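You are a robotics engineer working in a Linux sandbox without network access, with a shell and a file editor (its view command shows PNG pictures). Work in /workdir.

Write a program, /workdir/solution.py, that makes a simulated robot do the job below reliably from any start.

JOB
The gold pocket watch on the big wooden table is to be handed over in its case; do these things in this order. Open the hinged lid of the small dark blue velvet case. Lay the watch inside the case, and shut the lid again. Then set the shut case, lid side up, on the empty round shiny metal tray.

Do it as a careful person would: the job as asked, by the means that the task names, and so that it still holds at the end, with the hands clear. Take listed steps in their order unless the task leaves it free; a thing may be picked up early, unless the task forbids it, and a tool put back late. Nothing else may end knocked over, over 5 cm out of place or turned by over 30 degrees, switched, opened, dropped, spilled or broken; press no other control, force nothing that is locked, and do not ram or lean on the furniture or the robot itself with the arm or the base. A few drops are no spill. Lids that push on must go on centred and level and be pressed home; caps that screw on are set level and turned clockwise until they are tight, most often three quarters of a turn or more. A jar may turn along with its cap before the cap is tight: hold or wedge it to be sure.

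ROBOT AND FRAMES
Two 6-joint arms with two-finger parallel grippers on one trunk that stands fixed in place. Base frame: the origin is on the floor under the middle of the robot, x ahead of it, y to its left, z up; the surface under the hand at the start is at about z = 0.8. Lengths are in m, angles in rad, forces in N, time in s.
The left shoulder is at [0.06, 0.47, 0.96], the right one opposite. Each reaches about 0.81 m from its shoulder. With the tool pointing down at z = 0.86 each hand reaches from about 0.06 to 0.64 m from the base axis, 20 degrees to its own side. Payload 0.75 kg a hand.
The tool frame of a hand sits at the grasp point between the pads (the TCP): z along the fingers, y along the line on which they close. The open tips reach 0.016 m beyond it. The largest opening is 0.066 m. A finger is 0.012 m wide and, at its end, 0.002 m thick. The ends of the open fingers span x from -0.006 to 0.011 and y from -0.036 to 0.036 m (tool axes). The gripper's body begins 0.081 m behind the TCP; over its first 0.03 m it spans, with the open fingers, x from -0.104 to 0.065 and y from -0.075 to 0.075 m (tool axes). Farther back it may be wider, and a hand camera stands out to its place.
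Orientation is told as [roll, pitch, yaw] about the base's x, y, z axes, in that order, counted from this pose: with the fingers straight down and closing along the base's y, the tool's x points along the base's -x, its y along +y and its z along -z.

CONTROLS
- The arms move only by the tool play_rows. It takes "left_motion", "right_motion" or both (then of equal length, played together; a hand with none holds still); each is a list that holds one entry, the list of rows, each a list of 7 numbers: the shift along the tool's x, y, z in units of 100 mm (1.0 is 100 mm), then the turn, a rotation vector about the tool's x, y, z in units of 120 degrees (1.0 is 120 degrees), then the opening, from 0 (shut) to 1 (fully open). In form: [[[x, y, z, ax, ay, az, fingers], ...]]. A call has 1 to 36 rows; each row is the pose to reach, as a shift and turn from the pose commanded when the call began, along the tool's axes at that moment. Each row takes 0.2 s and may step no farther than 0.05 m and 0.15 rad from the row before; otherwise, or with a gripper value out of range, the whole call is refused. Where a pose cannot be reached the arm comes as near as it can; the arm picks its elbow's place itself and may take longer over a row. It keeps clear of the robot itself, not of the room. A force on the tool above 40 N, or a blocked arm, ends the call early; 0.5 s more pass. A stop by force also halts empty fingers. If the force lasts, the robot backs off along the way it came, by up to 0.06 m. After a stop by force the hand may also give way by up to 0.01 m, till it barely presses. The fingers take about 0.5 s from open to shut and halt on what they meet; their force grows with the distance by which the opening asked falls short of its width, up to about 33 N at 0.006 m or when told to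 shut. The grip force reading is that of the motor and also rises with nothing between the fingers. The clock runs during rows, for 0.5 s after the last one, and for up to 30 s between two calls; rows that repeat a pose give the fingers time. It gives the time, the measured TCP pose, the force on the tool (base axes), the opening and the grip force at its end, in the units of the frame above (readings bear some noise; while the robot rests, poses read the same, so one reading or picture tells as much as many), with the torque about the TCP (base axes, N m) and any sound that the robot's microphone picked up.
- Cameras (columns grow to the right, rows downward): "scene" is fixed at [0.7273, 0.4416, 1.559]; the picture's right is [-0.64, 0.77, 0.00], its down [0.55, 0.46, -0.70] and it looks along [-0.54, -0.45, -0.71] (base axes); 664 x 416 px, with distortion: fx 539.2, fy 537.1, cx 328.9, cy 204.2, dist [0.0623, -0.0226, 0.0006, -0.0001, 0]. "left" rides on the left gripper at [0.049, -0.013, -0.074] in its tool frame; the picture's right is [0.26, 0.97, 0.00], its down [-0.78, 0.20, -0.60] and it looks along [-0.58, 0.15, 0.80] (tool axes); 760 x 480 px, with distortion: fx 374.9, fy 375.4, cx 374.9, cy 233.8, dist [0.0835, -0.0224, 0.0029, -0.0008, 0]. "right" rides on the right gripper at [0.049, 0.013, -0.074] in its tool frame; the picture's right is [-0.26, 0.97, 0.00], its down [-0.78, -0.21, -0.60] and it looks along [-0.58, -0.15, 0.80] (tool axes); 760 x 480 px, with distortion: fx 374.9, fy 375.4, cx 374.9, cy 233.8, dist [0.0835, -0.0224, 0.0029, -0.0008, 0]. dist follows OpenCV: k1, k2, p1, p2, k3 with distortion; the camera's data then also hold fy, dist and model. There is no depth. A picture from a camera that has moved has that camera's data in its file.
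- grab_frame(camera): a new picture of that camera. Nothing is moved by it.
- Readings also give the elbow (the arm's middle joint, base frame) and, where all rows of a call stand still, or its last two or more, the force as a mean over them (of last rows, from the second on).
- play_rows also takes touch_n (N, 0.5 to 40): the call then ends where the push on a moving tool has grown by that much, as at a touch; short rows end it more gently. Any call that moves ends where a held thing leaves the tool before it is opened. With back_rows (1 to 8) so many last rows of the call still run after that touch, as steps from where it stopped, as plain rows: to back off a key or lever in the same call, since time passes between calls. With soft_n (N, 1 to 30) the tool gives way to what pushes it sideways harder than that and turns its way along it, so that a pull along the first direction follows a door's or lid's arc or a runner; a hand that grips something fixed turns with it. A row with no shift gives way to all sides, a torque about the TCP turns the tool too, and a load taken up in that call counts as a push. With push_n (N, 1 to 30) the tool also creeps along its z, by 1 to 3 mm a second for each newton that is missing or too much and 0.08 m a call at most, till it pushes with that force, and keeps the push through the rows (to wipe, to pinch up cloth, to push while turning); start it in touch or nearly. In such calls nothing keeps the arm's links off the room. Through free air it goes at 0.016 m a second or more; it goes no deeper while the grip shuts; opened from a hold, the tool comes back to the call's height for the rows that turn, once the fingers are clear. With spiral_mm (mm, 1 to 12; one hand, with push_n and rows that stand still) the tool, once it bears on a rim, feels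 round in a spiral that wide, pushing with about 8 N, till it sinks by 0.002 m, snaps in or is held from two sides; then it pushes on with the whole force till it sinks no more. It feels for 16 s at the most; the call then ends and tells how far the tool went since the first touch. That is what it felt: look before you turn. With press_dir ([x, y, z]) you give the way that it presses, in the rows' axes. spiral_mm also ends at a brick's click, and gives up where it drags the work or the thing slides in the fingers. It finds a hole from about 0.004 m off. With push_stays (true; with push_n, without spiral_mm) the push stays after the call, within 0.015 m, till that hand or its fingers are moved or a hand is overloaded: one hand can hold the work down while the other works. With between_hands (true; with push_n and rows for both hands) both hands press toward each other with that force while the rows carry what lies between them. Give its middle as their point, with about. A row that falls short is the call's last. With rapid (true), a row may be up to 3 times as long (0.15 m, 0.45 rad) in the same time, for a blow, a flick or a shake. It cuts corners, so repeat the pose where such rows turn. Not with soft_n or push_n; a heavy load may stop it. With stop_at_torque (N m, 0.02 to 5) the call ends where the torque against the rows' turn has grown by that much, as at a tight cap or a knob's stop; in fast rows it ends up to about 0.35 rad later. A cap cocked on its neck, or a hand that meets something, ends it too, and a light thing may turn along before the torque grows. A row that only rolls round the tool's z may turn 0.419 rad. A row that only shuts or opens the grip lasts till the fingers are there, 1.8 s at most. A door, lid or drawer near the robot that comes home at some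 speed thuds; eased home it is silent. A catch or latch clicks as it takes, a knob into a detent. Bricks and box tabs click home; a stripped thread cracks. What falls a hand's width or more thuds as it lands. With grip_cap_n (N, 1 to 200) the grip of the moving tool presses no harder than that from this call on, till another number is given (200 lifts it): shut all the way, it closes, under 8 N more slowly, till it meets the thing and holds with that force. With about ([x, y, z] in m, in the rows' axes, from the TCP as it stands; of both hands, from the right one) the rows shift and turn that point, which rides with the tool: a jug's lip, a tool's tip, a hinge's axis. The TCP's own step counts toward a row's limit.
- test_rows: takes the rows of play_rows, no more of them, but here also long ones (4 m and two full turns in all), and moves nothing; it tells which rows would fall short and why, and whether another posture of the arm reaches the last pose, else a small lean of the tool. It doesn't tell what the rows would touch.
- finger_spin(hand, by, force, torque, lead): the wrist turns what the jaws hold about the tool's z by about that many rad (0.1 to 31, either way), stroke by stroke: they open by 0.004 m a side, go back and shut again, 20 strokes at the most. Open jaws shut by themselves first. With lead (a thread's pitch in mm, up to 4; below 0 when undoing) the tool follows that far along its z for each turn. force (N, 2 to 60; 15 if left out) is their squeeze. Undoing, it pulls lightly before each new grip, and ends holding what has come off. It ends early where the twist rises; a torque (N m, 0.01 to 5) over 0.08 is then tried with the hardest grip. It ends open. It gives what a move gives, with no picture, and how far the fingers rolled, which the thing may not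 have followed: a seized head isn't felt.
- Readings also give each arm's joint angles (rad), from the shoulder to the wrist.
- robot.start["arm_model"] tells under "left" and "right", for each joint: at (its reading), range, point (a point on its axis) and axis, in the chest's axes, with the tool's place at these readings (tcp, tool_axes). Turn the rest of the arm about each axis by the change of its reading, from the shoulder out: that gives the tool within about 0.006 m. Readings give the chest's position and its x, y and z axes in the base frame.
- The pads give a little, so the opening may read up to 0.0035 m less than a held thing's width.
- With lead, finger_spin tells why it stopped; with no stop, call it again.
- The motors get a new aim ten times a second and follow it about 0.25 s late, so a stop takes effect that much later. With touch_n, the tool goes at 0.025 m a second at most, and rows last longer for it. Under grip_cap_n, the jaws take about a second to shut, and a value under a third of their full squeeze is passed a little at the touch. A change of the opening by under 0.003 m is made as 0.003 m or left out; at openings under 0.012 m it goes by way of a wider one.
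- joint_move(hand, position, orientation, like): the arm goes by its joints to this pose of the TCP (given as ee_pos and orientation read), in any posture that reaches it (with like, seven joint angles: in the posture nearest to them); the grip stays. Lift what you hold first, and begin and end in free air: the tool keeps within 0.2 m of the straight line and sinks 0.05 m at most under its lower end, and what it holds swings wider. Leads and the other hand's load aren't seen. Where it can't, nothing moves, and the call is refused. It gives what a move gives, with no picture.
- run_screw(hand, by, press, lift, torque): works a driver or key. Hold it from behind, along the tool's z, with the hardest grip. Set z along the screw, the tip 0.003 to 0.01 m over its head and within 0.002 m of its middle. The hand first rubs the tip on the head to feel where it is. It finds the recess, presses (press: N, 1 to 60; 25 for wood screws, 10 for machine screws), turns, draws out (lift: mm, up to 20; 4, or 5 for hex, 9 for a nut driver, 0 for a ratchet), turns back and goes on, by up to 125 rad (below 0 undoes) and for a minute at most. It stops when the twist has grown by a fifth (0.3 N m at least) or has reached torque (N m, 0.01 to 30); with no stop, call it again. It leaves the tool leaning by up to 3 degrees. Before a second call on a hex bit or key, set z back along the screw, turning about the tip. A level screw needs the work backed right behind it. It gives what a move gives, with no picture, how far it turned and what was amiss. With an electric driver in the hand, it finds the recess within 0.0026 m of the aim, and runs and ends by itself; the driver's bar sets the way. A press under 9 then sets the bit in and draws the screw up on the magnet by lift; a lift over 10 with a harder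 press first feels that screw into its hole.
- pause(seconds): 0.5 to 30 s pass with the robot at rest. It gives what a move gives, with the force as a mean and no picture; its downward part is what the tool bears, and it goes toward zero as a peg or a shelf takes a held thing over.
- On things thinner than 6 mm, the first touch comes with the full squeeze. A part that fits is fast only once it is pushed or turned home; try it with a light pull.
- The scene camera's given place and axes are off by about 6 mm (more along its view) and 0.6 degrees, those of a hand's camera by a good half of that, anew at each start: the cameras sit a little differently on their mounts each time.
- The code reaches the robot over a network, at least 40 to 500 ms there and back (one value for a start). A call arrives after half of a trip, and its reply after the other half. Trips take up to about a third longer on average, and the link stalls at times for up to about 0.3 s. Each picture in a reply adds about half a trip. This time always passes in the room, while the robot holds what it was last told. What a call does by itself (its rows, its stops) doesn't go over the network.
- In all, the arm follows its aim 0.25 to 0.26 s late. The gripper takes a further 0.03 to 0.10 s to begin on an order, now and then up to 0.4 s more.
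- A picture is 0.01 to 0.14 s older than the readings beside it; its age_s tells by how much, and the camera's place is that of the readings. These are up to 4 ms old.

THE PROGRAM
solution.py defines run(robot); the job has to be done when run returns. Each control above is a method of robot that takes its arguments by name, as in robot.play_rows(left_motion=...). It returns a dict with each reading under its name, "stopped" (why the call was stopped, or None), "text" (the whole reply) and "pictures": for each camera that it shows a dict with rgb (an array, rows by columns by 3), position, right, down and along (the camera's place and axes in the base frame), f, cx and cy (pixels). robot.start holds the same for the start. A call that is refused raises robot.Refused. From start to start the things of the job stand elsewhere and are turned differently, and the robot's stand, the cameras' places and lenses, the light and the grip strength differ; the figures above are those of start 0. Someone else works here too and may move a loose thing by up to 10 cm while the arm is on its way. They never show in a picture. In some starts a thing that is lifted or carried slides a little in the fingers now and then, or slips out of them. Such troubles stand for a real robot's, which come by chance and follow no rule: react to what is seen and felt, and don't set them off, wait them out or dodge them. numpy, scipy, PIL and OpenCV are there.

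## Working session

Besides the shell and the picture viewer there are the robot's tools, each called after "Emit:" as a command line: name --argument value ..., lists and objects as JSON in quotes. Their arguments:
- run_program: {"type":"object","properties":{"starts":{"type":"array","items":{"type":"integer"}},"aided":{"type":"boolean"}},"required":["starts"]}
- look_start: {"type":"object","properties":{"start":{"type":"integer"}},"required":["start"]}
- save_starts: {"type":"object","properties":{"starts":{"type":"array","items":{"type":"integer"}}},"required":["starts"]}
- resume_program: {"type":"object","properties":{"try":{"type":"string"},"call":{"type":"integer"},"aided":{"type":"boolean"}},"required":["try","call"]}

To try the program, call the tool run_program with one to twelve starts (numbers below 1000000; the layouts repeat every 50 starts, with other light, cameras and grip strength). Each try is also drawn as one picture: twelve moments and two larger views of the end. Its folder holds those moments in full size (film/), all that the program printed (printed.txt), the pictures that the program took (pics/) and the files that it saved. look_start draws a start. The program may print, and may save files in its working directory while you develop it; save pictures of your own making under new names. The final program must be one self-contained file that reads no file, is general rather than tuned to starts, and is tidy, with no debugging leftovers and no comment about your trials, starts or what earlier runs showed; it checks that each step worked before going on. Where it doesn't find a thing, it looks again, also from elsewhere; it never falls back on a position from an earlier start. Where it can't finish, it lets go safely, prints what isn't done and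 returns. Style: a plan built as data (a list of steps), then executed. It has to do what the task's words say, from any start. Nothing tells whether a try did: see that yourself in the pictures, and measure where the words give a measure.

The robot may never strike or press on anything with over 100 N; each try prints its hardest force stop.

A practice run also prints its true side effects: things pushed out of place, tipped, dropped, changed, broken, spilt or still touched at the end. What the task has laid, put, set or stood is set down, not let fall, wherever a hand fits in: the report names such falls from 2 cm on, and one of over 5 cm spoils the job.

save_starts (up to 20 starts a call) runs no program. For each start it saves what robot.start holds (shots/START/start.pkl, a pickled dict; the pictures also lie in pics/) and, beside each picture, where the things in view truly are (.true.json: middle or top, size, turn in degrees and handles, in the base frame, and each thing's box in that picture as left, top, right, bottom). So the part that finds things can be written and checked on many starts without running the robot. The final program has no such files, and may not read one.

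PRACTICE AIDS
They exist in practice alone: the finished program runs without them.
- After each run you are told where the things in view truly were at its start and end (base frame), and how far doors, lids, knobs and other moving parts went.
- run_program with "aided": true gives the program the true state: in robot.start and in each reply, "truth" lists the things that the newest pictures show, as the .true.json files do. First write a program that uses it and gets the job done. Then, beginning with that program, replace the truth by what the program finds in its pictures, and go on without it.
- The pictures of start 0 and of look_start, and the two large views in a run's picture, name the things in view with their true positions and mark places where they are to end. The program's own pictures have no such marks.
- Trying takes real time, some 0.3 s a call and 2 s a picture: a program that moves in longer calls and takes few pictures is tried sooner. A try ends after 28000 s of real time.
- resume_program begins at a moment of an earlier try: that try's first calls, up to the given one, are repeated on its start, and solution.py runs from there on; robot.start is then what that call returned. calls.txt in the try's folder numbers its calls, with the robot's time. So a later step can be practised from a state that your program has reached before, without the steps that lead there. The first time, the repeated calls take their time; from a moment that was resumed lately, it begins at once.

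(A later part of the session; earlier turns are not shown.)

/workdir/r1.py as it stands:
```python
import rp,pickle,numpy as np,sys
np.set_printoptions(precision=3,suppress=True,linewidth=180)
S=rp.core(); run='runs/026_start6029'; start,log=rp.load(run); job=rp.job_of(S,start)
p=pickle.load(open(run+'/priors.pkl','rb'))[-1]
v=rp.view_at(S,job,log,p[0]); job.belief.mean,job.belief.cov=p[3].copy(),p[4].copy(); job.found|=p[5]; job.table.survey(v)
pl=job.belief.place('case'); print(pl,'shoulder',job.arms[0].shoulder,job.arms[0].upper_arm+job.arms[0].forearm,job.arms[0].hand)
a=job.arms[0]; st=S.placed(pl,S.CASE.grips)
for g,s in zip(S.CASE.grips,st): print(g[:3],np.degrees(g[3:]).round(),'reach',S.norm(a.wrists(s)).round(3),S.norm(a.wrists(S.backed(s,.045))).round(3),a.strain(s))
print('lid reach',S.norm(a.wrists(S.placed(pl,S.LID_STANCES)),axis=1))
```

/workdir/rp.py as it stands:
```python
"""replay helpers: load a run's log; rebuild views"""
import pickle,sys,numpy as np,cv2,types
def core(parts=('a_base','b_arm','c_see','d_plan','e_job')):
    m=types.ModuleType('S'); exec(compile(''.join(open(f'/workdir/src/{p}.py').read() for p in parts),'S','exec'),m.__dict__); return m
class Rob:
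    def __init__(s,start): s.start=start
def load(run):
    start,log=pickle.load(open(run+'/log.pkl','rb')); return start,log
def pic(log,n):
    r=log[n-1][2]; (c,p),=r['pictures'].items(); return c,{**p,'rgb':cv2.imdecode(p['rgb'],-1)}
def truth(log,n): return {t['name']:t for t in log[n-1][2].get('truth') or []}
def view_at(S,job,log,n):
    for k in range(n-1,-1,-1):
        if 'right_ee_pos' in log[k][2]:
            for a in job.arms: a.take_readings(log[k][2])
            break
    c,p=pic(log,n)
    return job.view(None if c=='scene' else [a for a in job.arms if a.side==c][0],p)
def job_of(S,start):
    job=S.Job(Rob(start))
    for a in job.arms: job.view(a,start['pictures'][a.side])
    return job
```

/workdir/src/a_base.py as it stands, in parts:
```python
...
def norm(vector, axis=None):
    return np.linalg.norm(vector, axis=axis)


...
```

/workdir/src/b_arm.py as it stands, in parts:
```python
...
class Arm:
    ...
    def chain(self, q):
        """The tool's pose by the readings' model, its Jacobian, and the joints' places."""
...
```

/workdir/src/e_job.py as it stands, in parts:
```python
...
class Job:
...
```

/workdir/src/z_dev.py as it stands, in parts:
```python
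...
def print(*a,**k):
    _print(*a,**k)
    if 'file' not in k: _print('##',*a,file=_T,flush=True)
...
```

```bash
cd /workdir && cat src/c_see.py
```

```text
# ---------------------------------------------------------------- pictures

def camera_pose(picture):
    axes = np.c_[picture["right"], picture["down"], picture["along"]]
    return Pose(picture["position"], Rotation.from_matrix(axes).as_matrix())


def sphere_points(count):
    height = 1 - (2 * np.arange(count) + 1) / count
    angle = 2.39996 * np.arange(count)
    ring = np.sqrt(1 - height ** 2)
    return np.r_[vectors(ring * np.cos(angle), ring * np.sin(angle), height), np.eye(3), -np.eye(3)]


def rounded_box(low, high, radius, count=300):
    ball = sphere_points(count)
    return np.where(ball > 0, np.array(high) - radius, np.array(low) + radius) + radius * ball


def finger_edges(width):
    """Points on the fingers' outline near the tips, with the edges' directions and outsides."""
    samples = []
    for side in (-1, 1):
        for back in np.linspace(0.002, 0.028, 14):
            samples.append([[0.0075 + 0.205 * back, side * (width / 2 + 0.0009 + 0.417 * back), TIP[2] - back],
                            [0.205, side * 0.417, -1], [1, side, 0]])
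            samples.append([[-0.0025 - 0.339 * back, side * (width / 2 - 0.0004 + 0.088 * back), TIP[2] - back],
                            [-0.339, side * 0.088, -1], [-1, -0.3 * side, 0]])
        for x in np.linspace(-0.001, 0.006, 8):
            samples.append([[x, side * (width / 2 - 0.0004), TIP[2]], [1, 0, 0], [0, -side, 1]])
    return np.array(samples, float).transpose(1, 0, 2)


def finger_wedge(width, side, count=8):
    return np.array([[x, side * (width / 2 + y), TIP[2] - back]
                     for back in np.linspace(0, 0.065, count)
                     for x in (0.0075 + 0.205 * back, -0.0025 - 0.339 * back)
                     for y in (-0.0004, 0.0009 + 0.417 * back)])


def finger_bodies(width):
    """Convex parts that cover the fingers, in the tool frame."""
    roots = [np.array([[x, side * (width / 2 + y), TIP[2] - back]
                       for back, x in ((0.047, 0.0), (0.047, 0.018), (0.054, 0.026), (0.07, 0.026), (0.07, 0.0))
                       for y in (0.003, 0.015, 0.027)]) for side in (-1, 1)]
    return [finger_wedge(width, -1), finger_wedge(width, 1)] + roots


def arm_bodies(arm):
    """Convex parts that cover an arm, in the base frame."""
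    tool, ball = arm.pose, sphere_points(20)
    shoulder, elbow, wrist = arm.chain(arm.q)[2][[1, 2, 4]]
    palm = rounded_box([-0.11, -0.08, -0.19], [0.075, 0.08, -0.065], 0.02, 20)
    return ([tool.apply(body) for body in finger_bodies(arm.width) + [palm]]
            + [np.r_[shoulder + 0.08 * ball, elbow + 0.07 * ball], np.r_[elbow + 0.06 * ball, wrist + 0.06 * ball]])


class View:
    """A picture, and where its camera is for given values of its block of the belief."""

    def __init__(self, picture, arm=None):
        self.image = picture["rgb"].astype(np.float32)
        self.size = np.array(self.image.shape[1::-1])
        self.focal = np.array([picture["f"], picture["fy"]])
        self.centre = np.array([picture["cx"], picture["cy"]])
        self.distortion = np.array(picture["dist"], float)
        self.hidden = np.zeros(self.image.shape[:2], np.uint8)
        if arm is None:
            self.block, self.error_map = "scene", np.eye(6)
            self.carrier, self.mount = camera_pose(picture), Pose(np.zeros(3), np.eye(3))
            return
        self.block = arm.side
        self.carrier = camera_pose(picture) @ arm.given_mount.inverse()
        self.error_map = arm.error_map(self.carrier, arm.chain(arm.q)[1])
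        if arm.mount_share < 0.85 and arm.width > 0.05:
            mount, share = find_mount(self, arm)
            if share > arm.mount_share:
                arm.mount, arm.mount_share = mount, share
        self.mount = arm.mount
        for body in finger_bodies(arm.width):
            self.hide(self.project(self.mount.local(body)))

    def hide(self, pixels, margin=4):
        hull = cv2.convexHull(np.clip(pixels, -3000, 3000).astype(np.int32))
        cv2.fillConvexPoly(self.hidden, hull, 1)
        cv2.polylines(self.hidden, [hull], True, 1, 2 * margin + 1)

    def camera(self, belief):
        return self.carrier.nudged(self.error_map @ belief[self.block]) @ self.mount

    def project(self, points):
        """Pixels of points given in the camera's frame."""
        flat = points[..., :2] / np.maximum(points[..., 2:], 0.005)
        x, y = np.moveaxis(np.clip(flat, -1.3, 1.3), -1, 0)
        k1, k2, p1, p2, k3 = self.distortion
        r2 = np.minimum(x * x + y * y, 1.8)
        bent = flat * (1 + r2 * (k1 + r2 * (k2 + r2 * k3)))[..., None]
        bent += vectors(2 * p1 * x * y + p2 * (r2 + 2 * x * x), p1 * (r2 + 2 * y * y) + 2 * p2 * x * y)
        return bent * self.focal + self.centre

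    def pixels(self, belief, points):
        """Pixels of points given in the base frame."""
        return self.project(self.camera(belief).local(points))

    def on_plane(self, belief, pixel, height):
        """The point at that height which shows at a pixel."""
        camera = self.camera(belief)
        ray = np.r_[(pixel - self.centre) / self.focal, 1.0]
        for _ in range(4):
            ray[:2] += (pixel - self.project(ray)) / self.focal
        ray = camera.R @ ray
        return camera.p + ray * (height - camera.p[2]) / min(ray[2], -1e-3)

    def shows(self, pixels):
        inside = np.all((pixels > 3) & (pixels < self.size - 4), axis=-1)
        nearest = np.clip(np.round(pixels), 0, self.size - 1).astype(int)
        return inside & (self.hidden[nearest[..., 1], nearest[..., 0]] == 0)

    def colours(self, pixels):
        grid = np.array(pixels, np.float32, ndmin=3)
        found = cv2.remap(self.image, grid, None, cv2.INTER_LINEAR, borderMode=cv2.BORDER_REPLICATE)
        return found if pixels.ndim == 3 else found[0]

    def from_above(self, belief, height, cell):
        """A grid over the table at that height: its points, their colours and which of them show."""
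        points = table_grid(cell) + height * UP
        pixels = self.pixels(belief, points)
        return points, self.colours(pixels), self.shows(pixels)

    def profiles(self, pixels, normals, reach):
        """Colours across edges, every half of a normal's length, smoothed along the edges."""
        offsets = np.arange(-reach, reach + 0.1, 0.5)
        across = pixels[:, None] + offsets[None, :, None] * normals[:, None]
        along = (normals[:, ::-1] * [-1, 1])[:, None]
        return offsets, np.mean([self.colours(across + k * along) for k in (-1.5, -0.5, 0.5, 1.5)], axis=0)


GRID_CORNER = np.array([0.05, -0.65])


def table_grid(cell):
    return vectors(np.arange(GRID_CORNER[0], 0.8, cell)[:, None], np.arange(GRID_CORNER[1], 0.65, cell), TABLE)


def blueness(colours):
    """Over 0.15 on the velvet, and below nought on wood, metal and gold."""
    return np.log((colours[..., 2] + 4) / (colours[..., 1] + 4))


def redness(colours):
    """About 0.5 on the wood, less where it shines, and less again on anything grey."""
    return np.log((colours[..., 0] + 4) / (colours[..., 1] + 4))


def peak_offsets(offsets, slope, score):
    """The middle of the slope's peak nearest to the best score, for each profile."""
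    near = np.abs(offsets - offsets[score.argmax(axis=1)][:, None]) <= 1.6
    weight = slope * near
    return (weight * offsets).sum(axis=1) / (weight.sum(axis=1) + 1e-9)


def find_mount(view, arm):
    """Where the hand's camera truly sits, by the open fingers in its picture; and the share of them that fits."""
    points, directions, outsides = finger_edges(arm.width)
    stiffness = 1 / np.array([0.003] * 3 + [0.0035] * 3) ** 2
    twist = np.zeros(6)

    def pixels_of(places, change=0.0):
        return view.project(arm.given_mount.nudged(twist + change).local(places))

    for reach in (28, 20, 14, 9, 6, 4, 3, 3):
        pixels = pixels_of(points)
        normals = (pixels_of(points + 1e-4 * directions) - pixels)[:, ::-1] * [-1, 1]
        normals /= norm(normals, axis=1)[:, None]
        normals *= np.sign(dot(pixels_of(points + 1e-4 * outsides) - pixels, normals))[:, None]
        offsets, colours = view.profiles(pixels, normals, reach + 3)
        inner, outer = colours[:, :-12], colours[:, 12:]
        # The fingers are grey, from black to light; what lies behind them is coloured or in glare.
        tint = np.ptp(inner, axis=-1)
        distinct = (np.ptp(outer, axis=-1) > tint + 14) | (outer.min(axis=-1) > np.maximum(inner.max(axis=-1), 170))
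        slope = norm(colours[:, 7:-5] - colours[:, 5:-7], axis=-1)
        score = slope * ((tint < 28) & distinct)
        miss = peak_offsets(offsets[6:-6], slope, score)
        weight = (score.max(axis=1) > 4) / (1 + (4 * miss / reach) ** 2)
        rates = np.array([dot(pixels_of(points, step) - pixels, normals) / 1e-6 for step in 1e-6 * np.eye(6)]).T
        twist = twist + np.linalg.solve(rates.T @ (rates * weight[:, None]) + np.diag(stiffness),
                                        rates.T @ (weight * miss) - stiffness * twist)
    good = (np.abs(miss) < 0.7) & (weight > 0)
    at_tips = np.abs(points[:, 2] - TIP[2]) < 1e-6
    return arm.given_mount.nudged(twist), min(good.mean(), good[at_tips].mean() + 0.1)


# ---------------------------------------------------------------- how the things look

def hull_samples(points, pixels, spacing=4):
    """Points along the outline of a convex body, the outward normals there, and the outline."""
    order = cv2.convexHull(pixels.astype(np.float32), returnPoints=False).ravel()
    corners, places = pixels[np.r_[order, order[0]]], points[np.r_[order, order[0]]]
    sides = np.diff(corners, axis=0)
    along = np.r_[0, np.cumsum(norm(sides, axis=1))]
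    count = int(np.clip(along[-1] / spacing, 24, 200))
    marks = (np.arange(count) + 0.5) * along[-1] / count
    side = np.searchsorted(along, marks) - 1
    normals = sides[side, ::-1] * [1, -1] / norm(sides[side], axis=1)[:, None]
    normals *= np.sign(dot(corners[side] - corners.mean(axis=0), normals))[:, None]
    samples = np.array([np.interp(marks, along, coordinate) for coordinate in places.T]).T
    return samples, normals, corners.astype(np.float32)


def depth_inside(outline, pixels):
    return np.array([cv2.pointPolygonTest(outline, (float(u), float(v)), True) for u, v in pixels])


def ring_mean(layer, shown, inner, outer):
    """The mean of what shows of a layer between two radii (in cells) round each cell.

    Of a layer of vectors, it is the mean of their outward parts. Where little shows it is nan.
    """
    span = np.arange(-int(outer), int(outer) + 1)
    offsets = vectors(span[:, None], span)
    distance = norm(offsets, axis=-1)
    ring = (distance >= inner) & (distance < outer)

    def summed(values, kernel):
        return cv2.filter2D((values * shown).astype(np.float32), -1, kernel / ring.sum(),
                            borderType=cv2.BORDER_CONSTANT)

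    if layer.ndim == 2:
        total = summed(layer, ring)
    else:
        total = sum(summed(layer[..., k], ring * offsets[..., k] / np.maximum(distance, 1)) for k in range(2))
    cover = summed(1.0, ring)
    return total / np.where(cover > 0.45, cover, np.nan)


def best_points(points, score, least):
    """The few points on the table with the highest scores."""
    score = np.where(points[..., 0] > 0.19, np.nan_to_num(score), 0.0)
    found, least = [], max(least, 0.75 * score.max())
    while score.max() > least and len(found) < 3:
        found.append(points[np.unravel_index(score.argmax(), score.shape)])
        score[norm(points - found[-1], axis=-1) < 0.06] = 0.0
    return found


class CaseModel:
    """The outline of the blue base and lid against whatever is behind them."""

    name = "case"
    coarseness, least_seen = 0.0, 0.24
    BASE = rounded_box([*-CASE_HALF, 0], [*CASE_HALF, BASE_HEIGHT], 0.0016)
    LID = rounded_box([*-CASE_HALF, BASE_HEIGHT], [*CASE_HALF, LID_TOP], 0.0054)
    TAB_BOX = rounded_box(TAB - TAB_HALF, TAB + TAB_HALF, 0.0005, 8)
    PARTS = [np.c_[part, np.full(len(part), on_lid)] for part, on_lid in ((BASE, 0), (LID, 1), (TAB_BOX, 1))]

    @staticmethod
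    def place(values, points):
        """Points come as x, y, z and a flag for those on the lid."""
        lifted = lid_frame(values[6]).apply(points[:, :3])
        return thing_pose(values).apply(np.where(points[:, 3:] > 0, lifted, points[:, :3]))

    def bodies(self, values):
        return [self.place(values, part) for part in self.PARTS]

    def samples(self, values, project):
        base, lid, tab = [hull_samples(part, project(self.place(values, part))) for part in self.PARTS]
        points, normals = [], []
        for own, other in ((base, lid), (lid, base)):
            pixels = project(self.place(values, own[0]))
            free = np.max([depth_inside(other[2], pixels), depth_inside(other[2], pixels + 4 * own[1]),
                           depth_inside(tab[2], pixels) + 3], axis=0) < 0
            points.append(own[0][free])
            normals.append(own[1][free])
        return np.concatenate(points), np.concatenate(normals)

    @staticmethod
    def edges(inner, outer, before, after):
        """The slope and the plausibility of an edge, from the colours far and near to either side."""
        warmth = np.array([1.0, 0.0, -0.6])
        blue, beyond = blueness(inner), blueness(outer)
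        distinct = (blue - beyond > 0.15) | (outer.min(axis=-1) > inner.max(axis=-1) + 60)
        plausible = (blue > 0.05) & (beyond < 0.06) & distinct & ((outer - inner) @ warmth > 5)
        in_glare = outer.min(axis=-1) > 4 * inner.max(axis=-1) + 70
        return (after - before) @ warmth, plausible | in_glare

    @staticmethod
    def needed_share(view, belief):
        return 0.7 if -0.1 < belief.lid < 1.85 else np.inf

    def silhouette(self, view, belief, values):
        mask = np.zeros_like(view.hidden)
        for body in self.bodies(values)[:2]:
            pixels = np.clip(view.pixels(belief, body[::4]), -3000, 3000)
            cv2.fillConvexPoly(mask, cv2.convexHull(np.round(pixels).astype(np.int32)), 1)
        return mask & (1 - view.hidden)

    def guesses(self, view, belief):
        """The poses whose silhouettes best cover the dark blue patches; first those with the lid as believed."""
        smooth = cv2.GaussianBlur(view.image, (0, 0), 1.0)
        blue = (blueness(smooth) > 0.08) & (redness(smooth) > -0.2)
        blue = cv2.morphologyEx(blue.astype(np.uint8), cv2.MORPH_CLOSE, np.ones((7, 7))) & (1 - view.hidden)
        blue = cv2.morphologyEx(blue, cv2.MORPH_OPEN, np.ones((3, 3)))
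        gap = round(0.005 * view.focal[0] / max(view.camera(belief).p[2] - TABLE, 0.08))
        labels = cv2.connectedComponents(cv2.dilate(blue, np.ones((gap + 1, gap + 1))))[1] * blue
        sizes, level = np.bincount(labels.ravel()), TABLE + LID_TOP / 2
        patches = [(label, view.on_plane(belief, np.argwhere(labels == label).mean(axis=0)[::-1], level))
                   for label in 1 + np.argsort(-sizes[1:])[:8] if sizes[label] > 150]
        patches = [(label, middle) for label, middle in patches if 0.15 < middle[0] < 0.75 and abs(middle[1]) < 0.6]

        def misfit(values, label):
            """What a silhouette lacks of matching a patch and the others that it reaches into."""
            mask = self.silhouette(view, belief, values)
            covered = np.bincount(labels[mask > 0], minlength=len(sizes))
            reached = covered > 0.2 * sizes
            reached[[0, label]] = False, True
            return 1 - covered[reached].sum() / (covered[~reached].sum() + sizes[reached].sum())

        def centred(middle, yaw, lid):
            values = np.array([*middle[:2], TABLE, 0.0, 0.0, yaw, lid])
            moments = cv2.moments(self.silhouette(view, belief, values))
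            pixel = np.array([moments["m10"], moments["m01"]]) / max(moments["m00"], 1)
            values[:2] += np.clip(middle - view.on_plane(belief, pixel, level), -0.08, 0.08)[:2]
            return values

        def polished(values, label):
            count = 3 if values[6] in (0.0, belief.lid) else 4
            steps = np.diag([0.015, 0.015, 0.0, 0.0, 0.0, 0.15, 0.25])[[0, 1, 5, 6][:count]]
            best = minimize(lambda amounts: misfit(values + amounts @ steps, label), np.zeros(count),
                            method="Nelder-Mead",
                            options=dict(initial_simplex=np.eye(count + 1)[:, 1:], xatol=0.1, fatol=0.01, maxfev=120))
            return best.fun, values + best.x @ steps

        def best_with(lids):
            rated = []
            for label, middle in patches[:3]:
                seeds = [centred(middle, belief["case"][5] + turned, lid) for lid in lids
                         for turned in np.radians(np.arange(-80, 100 if abs(lid) < 0.1 else 280, 20))]
                seeds = sorted(seeds, key=lambda values: misfit(values, label))[:2]
                if belief.lid in lids and norm(belief["case"][:2] - middle[:2]) < 0.15:
                    seeds.append(belief["case"])
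                rated += [polished(values, label) for values in seeds]
            return [values for lack, values in sorted(rated, key=lambda pair: pair[0])[:3] if lack < 0.5]

        return ([values[:6] for values in best_with([belief.lid])]
                + best_with([lid for lid in (0.0, 0.8, LID_OPEN) if abs(lid - belief.lid) > 0.3]))

    def facing(self, view, belief):
        """The yaw, where the picture tells which side the tab is on; else None."""
        values = belief["case"]
        if values[6] > 0.3:
            return values[5]
        case = thing_pose(values)
        eye = case.local(view.camera(belief).p)
        if abs(eye[0]) < TAB[0] + 0.15 * norm(eye):
            return None
        side = np.sign(eye[0])
        spots = TAB + [[ahead, aside, 0.0] for ahead in (-0.001, 0.001, 0.003) for aside in (-0.005, 0.0, 0.005)]
        pixels = view.pixels(belief, case.apply(spots * [side, 1, 1]))
        corners = view.pixels(belief, np.concatenate(self.bodies(values)[:2]))
        telling = view.shows(pixels) & (depth_inside(cv2.convexHull(corners.astype(np.float32)), pixels) > 2)
        golden = (blueness(view.colours(pixels)) < -0.05)[telling]
        if len(golden) < 3 or 0.1 < golden.mean() < 0.4:
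            return None
        return values[5] + (0.0 if (side > 0) == (golden.mean() >= 0.4) else np.pi)


class RoundModel:
    """A thing that is known by one circle."""

    CIRCLE = BODY = None

    @staticmethod
    def place(values, points):
        return thing_pose(values).apply(points)

    def bodies(self, values):
        return [self.place(values, self.BODY)]

    def samples(self, values, project):
        return hull_samples(self.CIRCLE, project(self.place(values, self.CIRCLE)))[:2]

    def facing(self, view, belief):
        return None


class WatchModel(RoundModel):
    """The rim of the white dial."""

    name = "watch"
    coarseness, least_seen = 0.0, 0.4
    CIRCLE = circle(DIAL_RADIUS, WATCH_HEIGHT, 96)
    BODY = np.r_[circle(DIAL_RADIUS, 0.0), circle(WATCH_RADIUS, WATCH_HEIGHT / 2), circle(DIAL_RADIUS, WATCH_HEIGHT)]
    RING = BOW + circle(BOW_RADIUS, 0.0, 12)

    def bodies(self, values):
        return [self.place(values, self.BODY), self.place(values, self.RING)]

    @staticmethod
    def edges(inner, outer, before, after):
        plausible = (inner[..., 2] > np.maximum(0.48 * inner[..., 0], 28)) & (outer[..., 2] < 0.8 * inner[..., 2])
        return before[..., 2] - after[..., 2], plausible

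    def needed_share(self, view, belief):
        """Less of the rim is asked for where the hands and the bow show."""
        return 0.85 if self.facing(view, belief) is None else 0.6

    @staticmethod
    def guesses(view, belief):
        cell = 0.0015
        points, colours, shown = view.from_above(belief, WATCH_HEIGHT, cell)
        white = colours.min(axis=-1) / 255
        score = ring_mean(white, shown, 0, 0.017 / cell) - ring_mean(white, shown, 0.023 / cell, 0.028 / cell)
        return [np.array([x, y, TABLE, 0.0, 0.0, belief["watch"][5]]) for x, y, _ in best_points(points, score, 0.25)]

    def facing(self, view, belief):
        """The yaw, from the bow and from the long hand that points at it; None where unclear."""
        values = belief["watch"]
        angles = np.radians(np.arange(0, 360, 2))

        def around(points):
            """The colours at these points with the watch turned to each angle, and which of them show."""
            turned = placed(vectors(0.0, 0.0, 0.0, angles[:, None]), np.c_[points, np.zeros((len(points), 2))])
            pixels = view.pixels(belief, self.place(values, turned[..., :3]))
            return np.log(view.colours(pixels) + 10), view.shows(pixels)

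        def standing_out(evidence):
            evidence = cv2.GaussianBlur(np.tile(evidence, 3)[None], (0, 0), 0.8)[0, len(angles):-len(angles)]
            evidence = evidence - np.median(evidence)
            return evidence / (1.5 * np.median(np.abs(evidence)) + 0.1 * np.abs(evidence).max() + 1e-3)

        hand, shown = around(vectors(np.linspace(0.005, 0.0135, 12), 0.0, WATCH_HEIGHT))
        shade = hand.sum(axis=-1)
        dark = ((np.roll(shade, 9, axis=0) + np.roll(shade, -9, axis=0)) / 2 - shade)
        dark *= shown & np.roll(shown, 9, axis=0) & np.roll(shown, -9, axis=0)
        hands = dark[:, 6:].mean(axis=1) + 0.5 * (dark[:, :6].mean(axis=1) + np.roll(dark[:, :6].mean(axis=1), 57))
        arc = circle(1.0, 0.0, 16)[np.r_[0:6, 11:16]]
        (hole, _), (ring, shown), (beyond, _) = [around(BOW + radius * arc) for radius in (0.003, 0.0064, 0.0098)]
        ridge = np.maximum(np.minimum(ring - hole, ring - beyond), np.minimum(hole - ring, beyond - ring))
        score = standing_out(hands) + 0.6 * standing_out((ridge.max(axis=-1) * shown).mean(axis=1))
        best = score.argmax()
        rival = score[np.abs(wrap(angles - angles[best])) > 0.4].max()
        return values[5] + angles[best] if score[best] > max(4.5, 1.5 * rival) else None


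class TrayModel(RoundModel):
    """The grey rim against the wood."""

    name = "tray"
    coarseness, least_seen = 0.0035, 0.4
    CIRCLE = np.r_[circle(TRAY_RADIUS - 0.001, TRAY_RIM, 96), circle(TRAY_RADIUS - 0.005, 0.003, 96)]
    BODY = np.r_[circle(TRAY_RADIUS, 0.0), circle(TRAY_RADIUS, TRAY_RIM)]

    @staticmethod
    def edges(inner, outer, before, after):
        """The wood is redder than the rim; where it is pale with glare, it is brighter."""
        rise = redness(outer) - redness(inner)
        in_glare = (redness(outer) < 0.33) & (rise > -0.06) & (outer[..., 2] + 4 > 1.16 * (inner[..., 2] + 4))
        grey_on_wood = (redness(inner) < 0.45) & (blueness(inner) < 0.1) & (blueness(outer) < -0.05)
        brightening = in_glare * np.log((after[..., 2] + 4) / (before[..., 2] + 4))
        slope = 30 * (redness(after) - redness(before) + 0.3 * rise + 0.5 * brightening)
        return slope, grey_on_wood & ((rise > 0.06) | in_glare)

    @staticmethod
    def needed_share(view, belief):
        return 0.62

    @staticmethod
    def guesses(view, belief):
        """Circles of the tray's size round which it gets redder, and within which it is grey."""
        cell = 0.003
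        points, colours, shown = view.from_above(belief, TRAY_RIM, cell)
        slope = vectors(*np.gradient(cv2.GaussianBlur(redness(colours), (0, 0), 1.8)))
        slope /= norm(slope, axis=-1)[..., None] + 0.008
        coloured = (blueness(colours) < -0.7) | (redness(colours) < -0.12) | (redness(colours) > 0.44)
        unlike = 1.5 * coloured + 0.3 * (colours.min(axis=-1) > 170)
        score = (ring_mean(slope, shown, 0.090 / cell, 0.100 / cell) - ring_mean(unlike, shown, 0, 0.085 / cell))
        return [np.array([x, y, TABLE, 0.0, 0.0, 0.0]) for x, y, _ in best_points(points, score, 0.3)]


MODELS = {model.name: model for model in (CaseModel(), WatchModel(), TrayModel())}


class Fit:
    """The belief as it would be after fitting a model to a view, and how well that fits.

    seen is the share of the outline that should show, share how much of that was found, and
    strain how far the belief had to give, in standard deviations.
    """

    def __init__(self, belief, view, model, leeway, start=None):
        own, thing = belief.index[view.block], belief.index[model.name]
        self.belief = (start or belief).copy()
        self.share = self.seen = self.strain = 0.0
        information = np.linalg.inv(belief.cov)
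        scale = view.focal[0] / norm(self.belief[model.name][:3] - view.camera(self.belief).p)
        grain = max(1.0, model.coarseness * scale)
        reaches = [int(r) for r in min(leeway * scale / grain, 70) * 0.7 ** np.arange(12) if r > 4] + [4, 3, 3]
        for reach in reaches:
            state = np.r_[view.error_map @ self.belief[view.block], self.belief[model.name]]

            def pixels_of(points, change=0.0):
                moved = state + change
                camera = view.carrier.nudged(moved[:6]) @ view.mount
                return view.project(camera.local(model.place(moved[6:], points)))

            points, normals = model.samples(state[6:], lambda places: view.pixels(self.belief, places))
            pixels = pixels_of(points)
            shown = view.shows(pixels)
            if shown.sum() < 10:
                return
            points, normals, pixels = points[shown], normals[shown], pixels[shown]
            offsets, colours = view.profiles(pixels, grain * normals, reach + 3)
            slope, plausible = model.edges(colours[:, :-12], colours[:, 12:], colours[:, 5:-7], colours[:, 7:-5])
            score = slope * plausible
            miss = peak_offsets(offsets[6:-6], np.maximum(slope, 0), score)
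            found = (score.max(axis=1) > 1.5) & view.shows(pixels + grain * miss[:, None] * normals)
            rates = np.array([dot(pixels_of(points, step) - pixels, normals) / (1e-6 * grain)
                              for step in 1e-6 * np.eye(len(state))]).T
            design = np.zeros((len(points), len(belief.mean)))
            design[:, own], design[:, thing] = rates[:, :6] @ view.error_map, rates[:, 6:]
            weight = found / (1 + (4 * miss / reach) ** 2) * 6 / reach ** 2 / (1 + 3000 * model.coarseness)
            self.belief.cov = np.linalg.inv(information + design.T @ (design * weight[:, None]))
            self.belief.mean = self.belief.mean + self.belief.cov @ (
                design.T @ (weight * miss) - information @ (self.belief.mean - belief.mean))
        self.belief.cov = (self.belief.cov + self.belief.cov.T) / 2
        change = self.belief.mean - belief.mean
        self.pixels, self.good = pixels, found & (np.abs(miss) < 1.2)
        self.share, self.seen = self.good.mean(), shown.mean()
        self.strain = np.sqrt(change @ information @ change)

    @property
    def rating(self):
        """The share that was found, less so where the belief is strained; nought where little shows."""
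        return (self.share - 0.15 * max(self.strain - 3.5, 0.0)) * (self.seen > 0.18)
```

```bash
cd /workdir; cat dist.py; ls runs | tail -40; ls shots | wc -l
```

```text
from rp import *
import glob
for run in sorted(glob.glob('runs/'+sys.argv[1])):
    start,log=load(run); out=[]
    for nm in ('velvet jewel case','pocket watch','tarnished salver'):
        last={t['name']:t for t in start['truth']}.get(nm); ln=0; held=False
        for i,(n,k,r) in enumerate(log):
            if 'right_grip_width' in r and max(r['right_finger_force'],r['left_finger_force'])>5: held=True
            t={x['name']:x for x in r.get('truth') or []}.get(nm)
            if not t: continue
            if last:
                d=np.linalg.norm(np.array(t['centre'])-last['centre'])
                if d>0.008 and (not held or nm[0]=='t'): out.append(f"{nm[:3]} {ln}-{i+1} {1000*d:.0f}mm {(t['yaw']-last['yaw']+180)%360-180:.0f}deg")
            last,ln=t,i+1
            if 'right_grip_width' in r: held=max(r['right_finger_force'],r['left_finger_force'])>5
    print(run[5:],out)
016_start37
016_start418
016_start472
016_start50
016_start529
016_start575
017_start1002
017_start1005
017_start1058
017_start1109
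017_start1160
017_start1212
017_start1263
017_start1314
017_start1367
017_start1419
017_start1470
017_start1523
020_start1314
020_start2051
020_start2765
020_start2918
020_start3683
020_start3887
025_start4003
025_start4017
025_start5019
025_start5037
026_start6000
026_start6004
026_start6006
026_start6007
026_start6011
026_start6022
026_start6025
026_start6027
026_start6029
026_start6031
026_start6034
026_start6036
160
```

```bash
cd /workdir && cat > r2.py <<'E'
import glob,json,pickle,numpy as np,rp
np.set_printoptions(precision=3,suppress=True,linewidth=180)
S=rp.core()
rows=[]
for d in sorted(glob.glob('shots/*'),key=lambda s:int(s.split('/')[1])):
    n=int(d.split('/')[1])
    f=glob.glob(d+'/**/*scene*.true.json',recursive=True)
    t=json.load(open(f[0])); t=t if isinstance(t,list) else t.get('things',t)
    T={x['name']:x for x in t}
    st=pickle.load(open(d+'/start.pkl','rb'))
    job=S.Job(rp.Rob(st))
    sh=[a.shoulder for a in job.arms]
    r=[n%50,n]
    for nm in('velvet jewel case','pocket watch','tarnished salver'):
        if nm in T:
            c=np.array(T[nm]['centre']); r+=[c[0],c[1],min(np.linalg.norm((c-s)[:2]) for s in sh)]
        else: r+=[np.nan]*3
    r+=list(sh[0]); rows.append(r)
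R=np.array(rows)
print('min',np.nanmin(R,0));print('max',np.nanmax(R,0))
for col in (4,7,10):
    print(R[np.argsort(-np.nan_to_num(R[:,col]))[:8]])
E
python3 r2.py; python3 r1.py
```

```text
min [ 0.     0.     0.29  -0.337  0.371  0.246 -0.185  0.382  0.313  0.018  0.329  0.06  -0.47   0.96 ]
max [  39.    5039.       0.538   -0.08     0.581    0.518    0.072    0.635    0.468    0.307    0.563    0.06    -0.47     0.96 ]
[[  29.      29.       0.53    -0.128    0.581    0.362   -0.128    0.456    0.397    0.243    0.406    0.06    -0.47     0.96 ]
 [  29.    4029.       0.53    -0.128    0.581    0.362   -0.128    0.456    0.397    0.243    0.406    0.06    -0.47     0.96 ]
 [  29.    3479.       0.53    -0.128    0.581    0.362   -0.128    0.456    0.397    0.243    0.406    0.06    -0.47     0.96 ]
 [  29.    5029.       0.53    -0.128    0.581    0.362   -0.128    0.456    0.397    0.243    0.406    0.06    -0.47     0.96 ]
 [  15.    4015.       0.538   -0.142    0.58     0.416   -0.185    0.456    0.432    0.217    0.45     0.06    -0.47     0.96 ]
 [  15.    5015.       0.538   -0.142    0.58     0.416   -0.185    0.456    0.432    0.217    0.45     0.06    -0.47     0.96 ]
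 [  15.      15.       0.538   -0.142    0.58     0.416   -0.185    0.456    0.432    0.217    0.45     0.06    -0.47     0.96 ]
 [  15.    2765.       0.538   -0.142    0.58     0.416   -0.185    0.456    0.432    0.217    0.45     0.06    -0.47     0.96 ]]
[[  12.    2612.       0.404   -0.158    0.464    0.518   -0.03     0.635    0.406    0.228    0.422    0.06    -0.47     0.96 ]
 [  12.    4012.       0.404   -0.158    0.464    0.518   -0.03     0.635    0.406    0.228    0.422    0.06    -0.47     0.96 ]
 [  12.    5012.       0.404   -0.158    0.464    0.518   -0.03     0.635    0.406    0.228    0.422    0.06    -0.47     0.96 ]
 [  12.      12.       0.404   -0.158    0.464    0.518   -0.03     0.635    0.406    0.228    0.422    0.06    -0.47     0.96 ]
 [  20.    4020.       0.416   -0.167    0.468    0.498   -0.019    0.629    0.355    0.018    0.54     0.06    -0.47     0.96 ]
 [  20.    3020.       0.416   -0.167    0.467    0.498   -0.019    0.629    0.355    0.018    0.54     0.06    -0.47     0.96 ]
 [  20.      20.       0.416   -0.167    0.467    0.498   -0.019    0.629    0.355    0.018    0.54     0.06    -0.47     0.96 ]
 [  20.    5020.       0.416   -0.167    0.467    0.498   -0.019    0.628    0.355    0.018    0.54     0.06    -0.47     0.96 ]]
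[[   3.       3.       0.406   -0.234    0.419    0.25    -0.047    0.464    0.429    0.045    0.563    0.06    -0.47     0.96 ]
 [   3.    2153.       0.406   -0.234    0.419    0.25    -0.047    0.464    0.429    0.045    0.563    0.06    -0.47     0.96 ]
 [   3.    5003.       0.406   -0.234    0.419    0.25    -0.047    0.464    0.429    0.045    0.563    0.06    -0.47     0.96 ]
 [   3.    4003.       0.406   -0.234    0.419    0.25    -0.047    0.464    0.429    0.045    0.563    0.06    -0.47     0.96 ]
 [  20.    5020.       0.416   -0.167    0.467    0.498   -0.019    0.628    0.355    0.018    0.54     0.06    -0.47     0.96 ]
 [  20.    4020.       0.416   -0.167    0.468    0.498   -0.019    0.629    0.355    0.018    0.54     0.06    -0.47     0.96 ]
 [  20.      20.       0.416   -0.167    0.467    0.498   -0.019    0.629    0.355    0.018    0.54     0.06    -0.47     0.96 ]
 [  20.    3020.       0.416   -0.167    0.467    0.498   -0.019    0.629    0.355    0.018    0.54     0.06    -0.47     0.96 ]]
[ 0.535 -0.122  0.8    3.728] shoulder [ 0.06 -0.47  0.96] 0.6059019239624557 0.1997211556145217
[ 0.    -0.024  0.005] [-90.   0.] reach 0.594 0.6 4.761123276363638
[ 0.    -0.021  0.005] [90. -0.] reach 0.594 0.6 4.797073726404491
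[ 0.    -0.019  0.006] [-90.  12.] reach 0.598 0.605 inf
[ 0.    -0.017  0.006] [ 90. -12.] reach 0.598 0.606 inf
[ 0.    -0.017  0.007] [-90.  24.] reach 0.604 0.613 inf
[ 0.    -0.017  0.007] [ 90. -24.] reach 0.605 0.614 inf
[ 0.    -0.017  0.008] [-90.  36.] reach 0.613 0.623 inf
[0.    0.024 0.005] [90.  0.] reach 0.592 0.598 4.3878221508573265
[0.    0.021 0.005] [-90.  -0.] reach 0.592 0.598 4.384582749459161
[0.    0.019 0.006] [90. 12.] reach 0.593 0.599 4.5149089055849725
[0.    0.017 0.006] [-90. -12.] reach 0.593 0.599 4.524365788599032
[0.    0.017 0.007] [90. 24.] reach 0.595 0.602 inf
[0.    0.017 0.007] [-90. -24.] reach 0.596 0.603 inf
[0.    0.017 0.008] [90. 36.] reach 0.6 0.608 inf
lid reach [0.457 0.447 0.662 0.678 0.49  0.483 0.717 0.733]
```

```bash
cd /workdir && python3 dist.py '01[3-6]_*' 2>&1 | grep -v '\[\]' | head -50; head -c 1500 runs/026_start6029/trace.txt
```

```text
013_start15 ['vel 33-34 89mm 0deg']
013_start20 ['vel 13-14 78mm -3deg']
013_start21 ['vel 11-12 63mm 0deg']
014_start13 ['vel 9-10 58mm 0deg', 'vel 10-11 19mm 0deg']
014_start15 ['vel 158-159 22mm -1deg', 'poc 147-176 23mm -2deg']
014_start27 ['vel 11-12 73mm 2deg']
014_start28 ['poc 61-62 50mm 1deg']
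014_start32 ['poc 37-38 58mm 0deg']
015_start34 ['vel 11-12 61mm 0deg', 'vel 12-13 27mm -1deg']
015_start35 ['vel 11-12 60mm -5deg', 'vel 12-13 38mm 2deg']
015_start36 ['vel 14-15 95mm 3deg']
016_start153 ['vel 35-36 59mm -1deg']
016_start311 ['poc 56-57 64mm 0deg', 'poc 57-58 21mm 0deg']
016_start418 ['poc 41-42 88mm 2deg']
016_start472 ['vel 14-15 68mm -5deg']
  3     2 look scene True 0.98/1.00/0.2 0.98/1.00/0.2 0.55/1.00/0.2 0.80/1.00/1.6 case [536.2 -120.4 800.0] tilt[0.0 0.0] yaw[-146.3] lid[-0.0]
  3     2 look scene True 0.88/1.00/0.2 watch [369.8 -120.0 800.0] tilt[0.0 -0.0] yaw[13.8]
  3     2 look scene True 1.00/1.00/0.1 tray [405.9 249.6 800.0] tilt[0.0 -0.0] yaw[-0.1]
  4     5 > right [284.9 -469.9 1046.6][-180.0 1.5] miss[-0.3 0.1 -0.0] q[-1.2 -3.7 2.9 2.0 -3.0 -2.0] F[10.8  1.5  7.4]
  5    10 > left [285.6 470.1 1047.3][180.0 1.4] miss[0.4 0.1 0.7] q[-0.5 0.1 -2.2 0.1 0.4 -1.2] F[11.9  1.3  8.1]
  6    10 look scene True 0.96/1.00/0.3 0.96/1.00/0.2 0.96/1.00/0.4 0.58/1.00/1.1 0.65/1.00/0.3 case [536.3 -120.6 800.0] tilt[0.0 0.0] yaw[-146.4] lid[-0.0]
  6    10 look scene True 0.88/1.00/0.2 watch [369.7 -120.2 800.0] tilt[0.0 -0.0] yaw[11.8]
  6    10 look scene True 1.00/1.00/0.1 tray [406.0 249.4 800.0] tilt[0.0 -0.0] yaw[-0.1]
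  7    10 look scene True 0.96/1.00/0.1 case [536.5 -120.5 800.0] tilt[0.0 0.0] yaw[-146.4] lid[-0.0]
  7    10 look scene True 0.88/1.00/0.0 0.88/1.00/0.0 0.88/1.00/0.0 watch [369.7 -120.2 800.0] tilt[0.0 -0.0] yaw[13.5]
  7    10 look scene True 1.00/1.00/0.1 tray [406.0 249.3 800.0] tilt[0.0 -0.0] yaw[-0.4]
  7    10 find_tab 
  7    10 move case cost inf  (0.2s)
  7    10 swing_lid 
## open the lid: the lid is out of reach
  7    10 recover 
  8    10 look scene True 0.98/1.00/0.1 case [536.3 -120.7 800.0] tilt[0.0 0.0] yaw[-146.4] lid[-0.0]
  8    10 look scene True 0.88/1.00/0.0 0.88/1
```

```bash
cd /workdir && sed -e 's|out.append(f"{nm\[:3\]} {ln}-{i+1} {1000\*d:.0f}mm|out.append(f"{nm[:3]} {np.round(last[chr(99)+'"'entre'"'][:2],2)}->{np.round(t[chr(99)+'"'entre'"'][:2],2)} r {np.hypot(last[chr(99)+'"'entre'"'][0]-.06,last[chr(99)+'"'entre'"'][1]+.47):.2f}->{np.hypot(t[chr(99)+'"'entre'"'][0]-.06,t[chr(99)+'"'entre'"'][1]+.47):.2f} {1000*d:.0f}mm|' dist.py > dist2.py && python3 dist2.py '01[0-6]_*' 2>&1 | grep -v '\[\]' | head -50; grep -l "not as it was" runs/0{17,20,25,26}_*/printed.txt
```

```text
011_start0 ['vel [ 0.39 -0.22]->[ 0.37 -0.13] r 0.41->0.46 95mm 0deg']
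012_start11 ['poc [ 0.29 -0.01]->[ 0.34 -0.03] r 0.51->0.52 58mm -2deg', 'poc [ 0.34 -0.03]->[ 0.35 -0.03] r 0.52->0.53 11mm -1deg', 'poc [ 0.35 -0.03]->[ 0.38 -0.04] r 0.53->0.54 25mm 0deg']
012_start5 ['vel [ 0.36 -0.21]->[ 0.32 -0.25] r 0.40->0.34 60mm 1deg', 'vel [ 0.32 -0.25]->[ 0.3  -0.27] r 0.34->0.32 25mm 2deg']
012_start6 ['vel [ 0.29 -0.18]->[ 0.28 -0.22] r 0.37->0.33 42mm 0deg', 'vel [ 0.28 -0.22]->[ 0.28 -0.24] r 0.33->0.32 16mm 0deg', 'vel [ 0.28 -0.24]->[ 0.27 -0.26] r 0.32->0.30 24mm 1deg']
013_start15 ['vel [ 0.46 -0.31]->[ 0.37 -0.29] r 0.43->0.36 89mm 0deg']
013_start20 ['vel [ 0.42 -0.17]->[ 0.45 -0.24] r 0.47->0.45 78mm -3deg']
013_start21 ['vel [ 0.47 -0.25]->[ 0.48 -0.19] r 0.46->0.50 63mm 0deg']
014_start13 ['vel [ 0.4  -0.23]->[ 0.44 -0.27] r 0.42->0.43 58mm 0deg', 'vel [ 0.44 -0.27]->[ 0.46 -0.28] r 0.43->0.44 19mm 0deg']
014_start15 ['vel [ 0.4  -0.06]->[ 0.42 -0.08] r 0.53->0.53 22mm -1deg', 'poc [ 0.4  -0.07]->[ 0.42 -0.08] r 0.53->0.53 23mm -2deg']
014_start27 ['vel [ 0.47 -0.21]->[ 0.45 -0.14] r 0.49->0.51 73mm 2deg']
014_start28 ['poc [ 0.33 -0.03]->[0.31 0.02] r 0.52->0.55 50mm 1deg']
014_start32 ['poc [ 0.37 -0.11]->[ 0.31 -0.09] r 0.48->0.46 58mm 0deg']
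015_start34 ['vel [ 0.44 -0.27]->[ 0.46 -0.33] r 0.43->0.42 61mm 0deg', 'vel [ 0.46 -0.33]->[ 0.46 -0.36] r 0.42->0.42 27mm -1deg']
015_start35 ['vel [ 0.41 -0.11]->[ 0.41 -0.05] r 0.51->0.55 60mm -5deg', 'vel [ 0.41 -0.05]->[ 0.4  -0.01] r 0.55->0.57 38mm 2deg']
015_start36 ['vel [ 0.34 -0.16]->[ 0.33 -0.07] r 0.41->0.48 95mm 3deg']
016_start153 ['vel [ 0.37 -0.15]->[ 0.41 -0.19] r 0.44->0.45 59mm -1deg']
016_start311 ['poc [ 0.29 -0.01]->[ 0.35 -0.04] r 0.51->0.52 64mm 0deg', 'poc [ 0.35 -0.04]->[ 0.37 -0.04] r 0.52->0.52 21mm 0deg']
016_start418 ['poc [ 0.32 -0.16]->[ 0.31 -0.25] r 0.40->0.34 88mm 2deg']
016_start472 ['vel [ 0.29 -0.12]->[ 0.31 -0.18] r 0.42->0.38 68mm -5deg']
runs/017_start1314/printed.txt
runs/017_start1419/printed.txt
runs/020_start2765/printed.txt
runs/020_start2918/printed.txt
runs/020_start3887/printed.txt
runs/025_start4003/printed.txt
runs/026_start6025/printed.txt
runs/026_start6031/printed.txt
```

```bash
cd /workdir && cat > r3.py <<'E'
import glob,numpy as np,rp
S=rp.core(); rows=[]
for run in sorted(glob.glob('runs/01[4-7]_*')+glob.glob('runs/02*')):
    try: start,log=rp.load(run)
    except Exception: continue
    job=S.Job(rp.Rob(start))
    for i,(n,k,r) in enumerate(log):
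        if 'right_ee_pos' not in r or n=='grab_frame': continue
        for a in job.arms:
            if a.side+'_motion' in k:
                q=np.array(r[a.side+'_joint angles'])[S.JOINTS]; P=a.chain(q)[2]
                rows.append((np.linalg.norm(P[4]-a.shoulder),np.linalg.norm(r[a.side+'_contact_force'])))
                if r.get('stopped') and 'force' in r['stopped']: print(run,i+1,rows[-1],r['stopped'])
R=np.array(rows)
for lo,hi in zip([0,.5,.54,.56,.57,.575,.58,.585,.59,.595],[.5,.54,.56,.57,.575,.58,.585,.59,.595,.61]):
    m=(R[:,0]>=lo)&(R[:,0]<hi)
    if m.any(): print(lo,hi,m.sum(),np.percentile(R[m,1],[50,90,100]).round(1))
E
python3 r3.py
```

```text
runs/017_start1263 5 (np.float64(0.5879049389699992), np.float64(34.488403848250215)) stopped in row 3 (left hand): the force on the tool passed its limit at 40 N (the readings are from after the stop); the commanded pose is now the measured one
0 0.5 3667 [ 9.6 17.2 26.3]
0.5 0.54 1451 [11.4 22.5 28.8]
0.54 0.56 619 [14.  25.5 35.4]
0.56 0.57 87 [23.8 29.4 32.2]
0.57 0.575 12 [27.6 31.1 32.6]
0.575 0.58 2 [30.8 31.  31. ]
0.58 0.585 4 [13.1 25.3 29. ]
0.585 0.59 9 [24.5 33.8 34.5]
0.59 0.595 1 [35.5 35.5 35.5]
```

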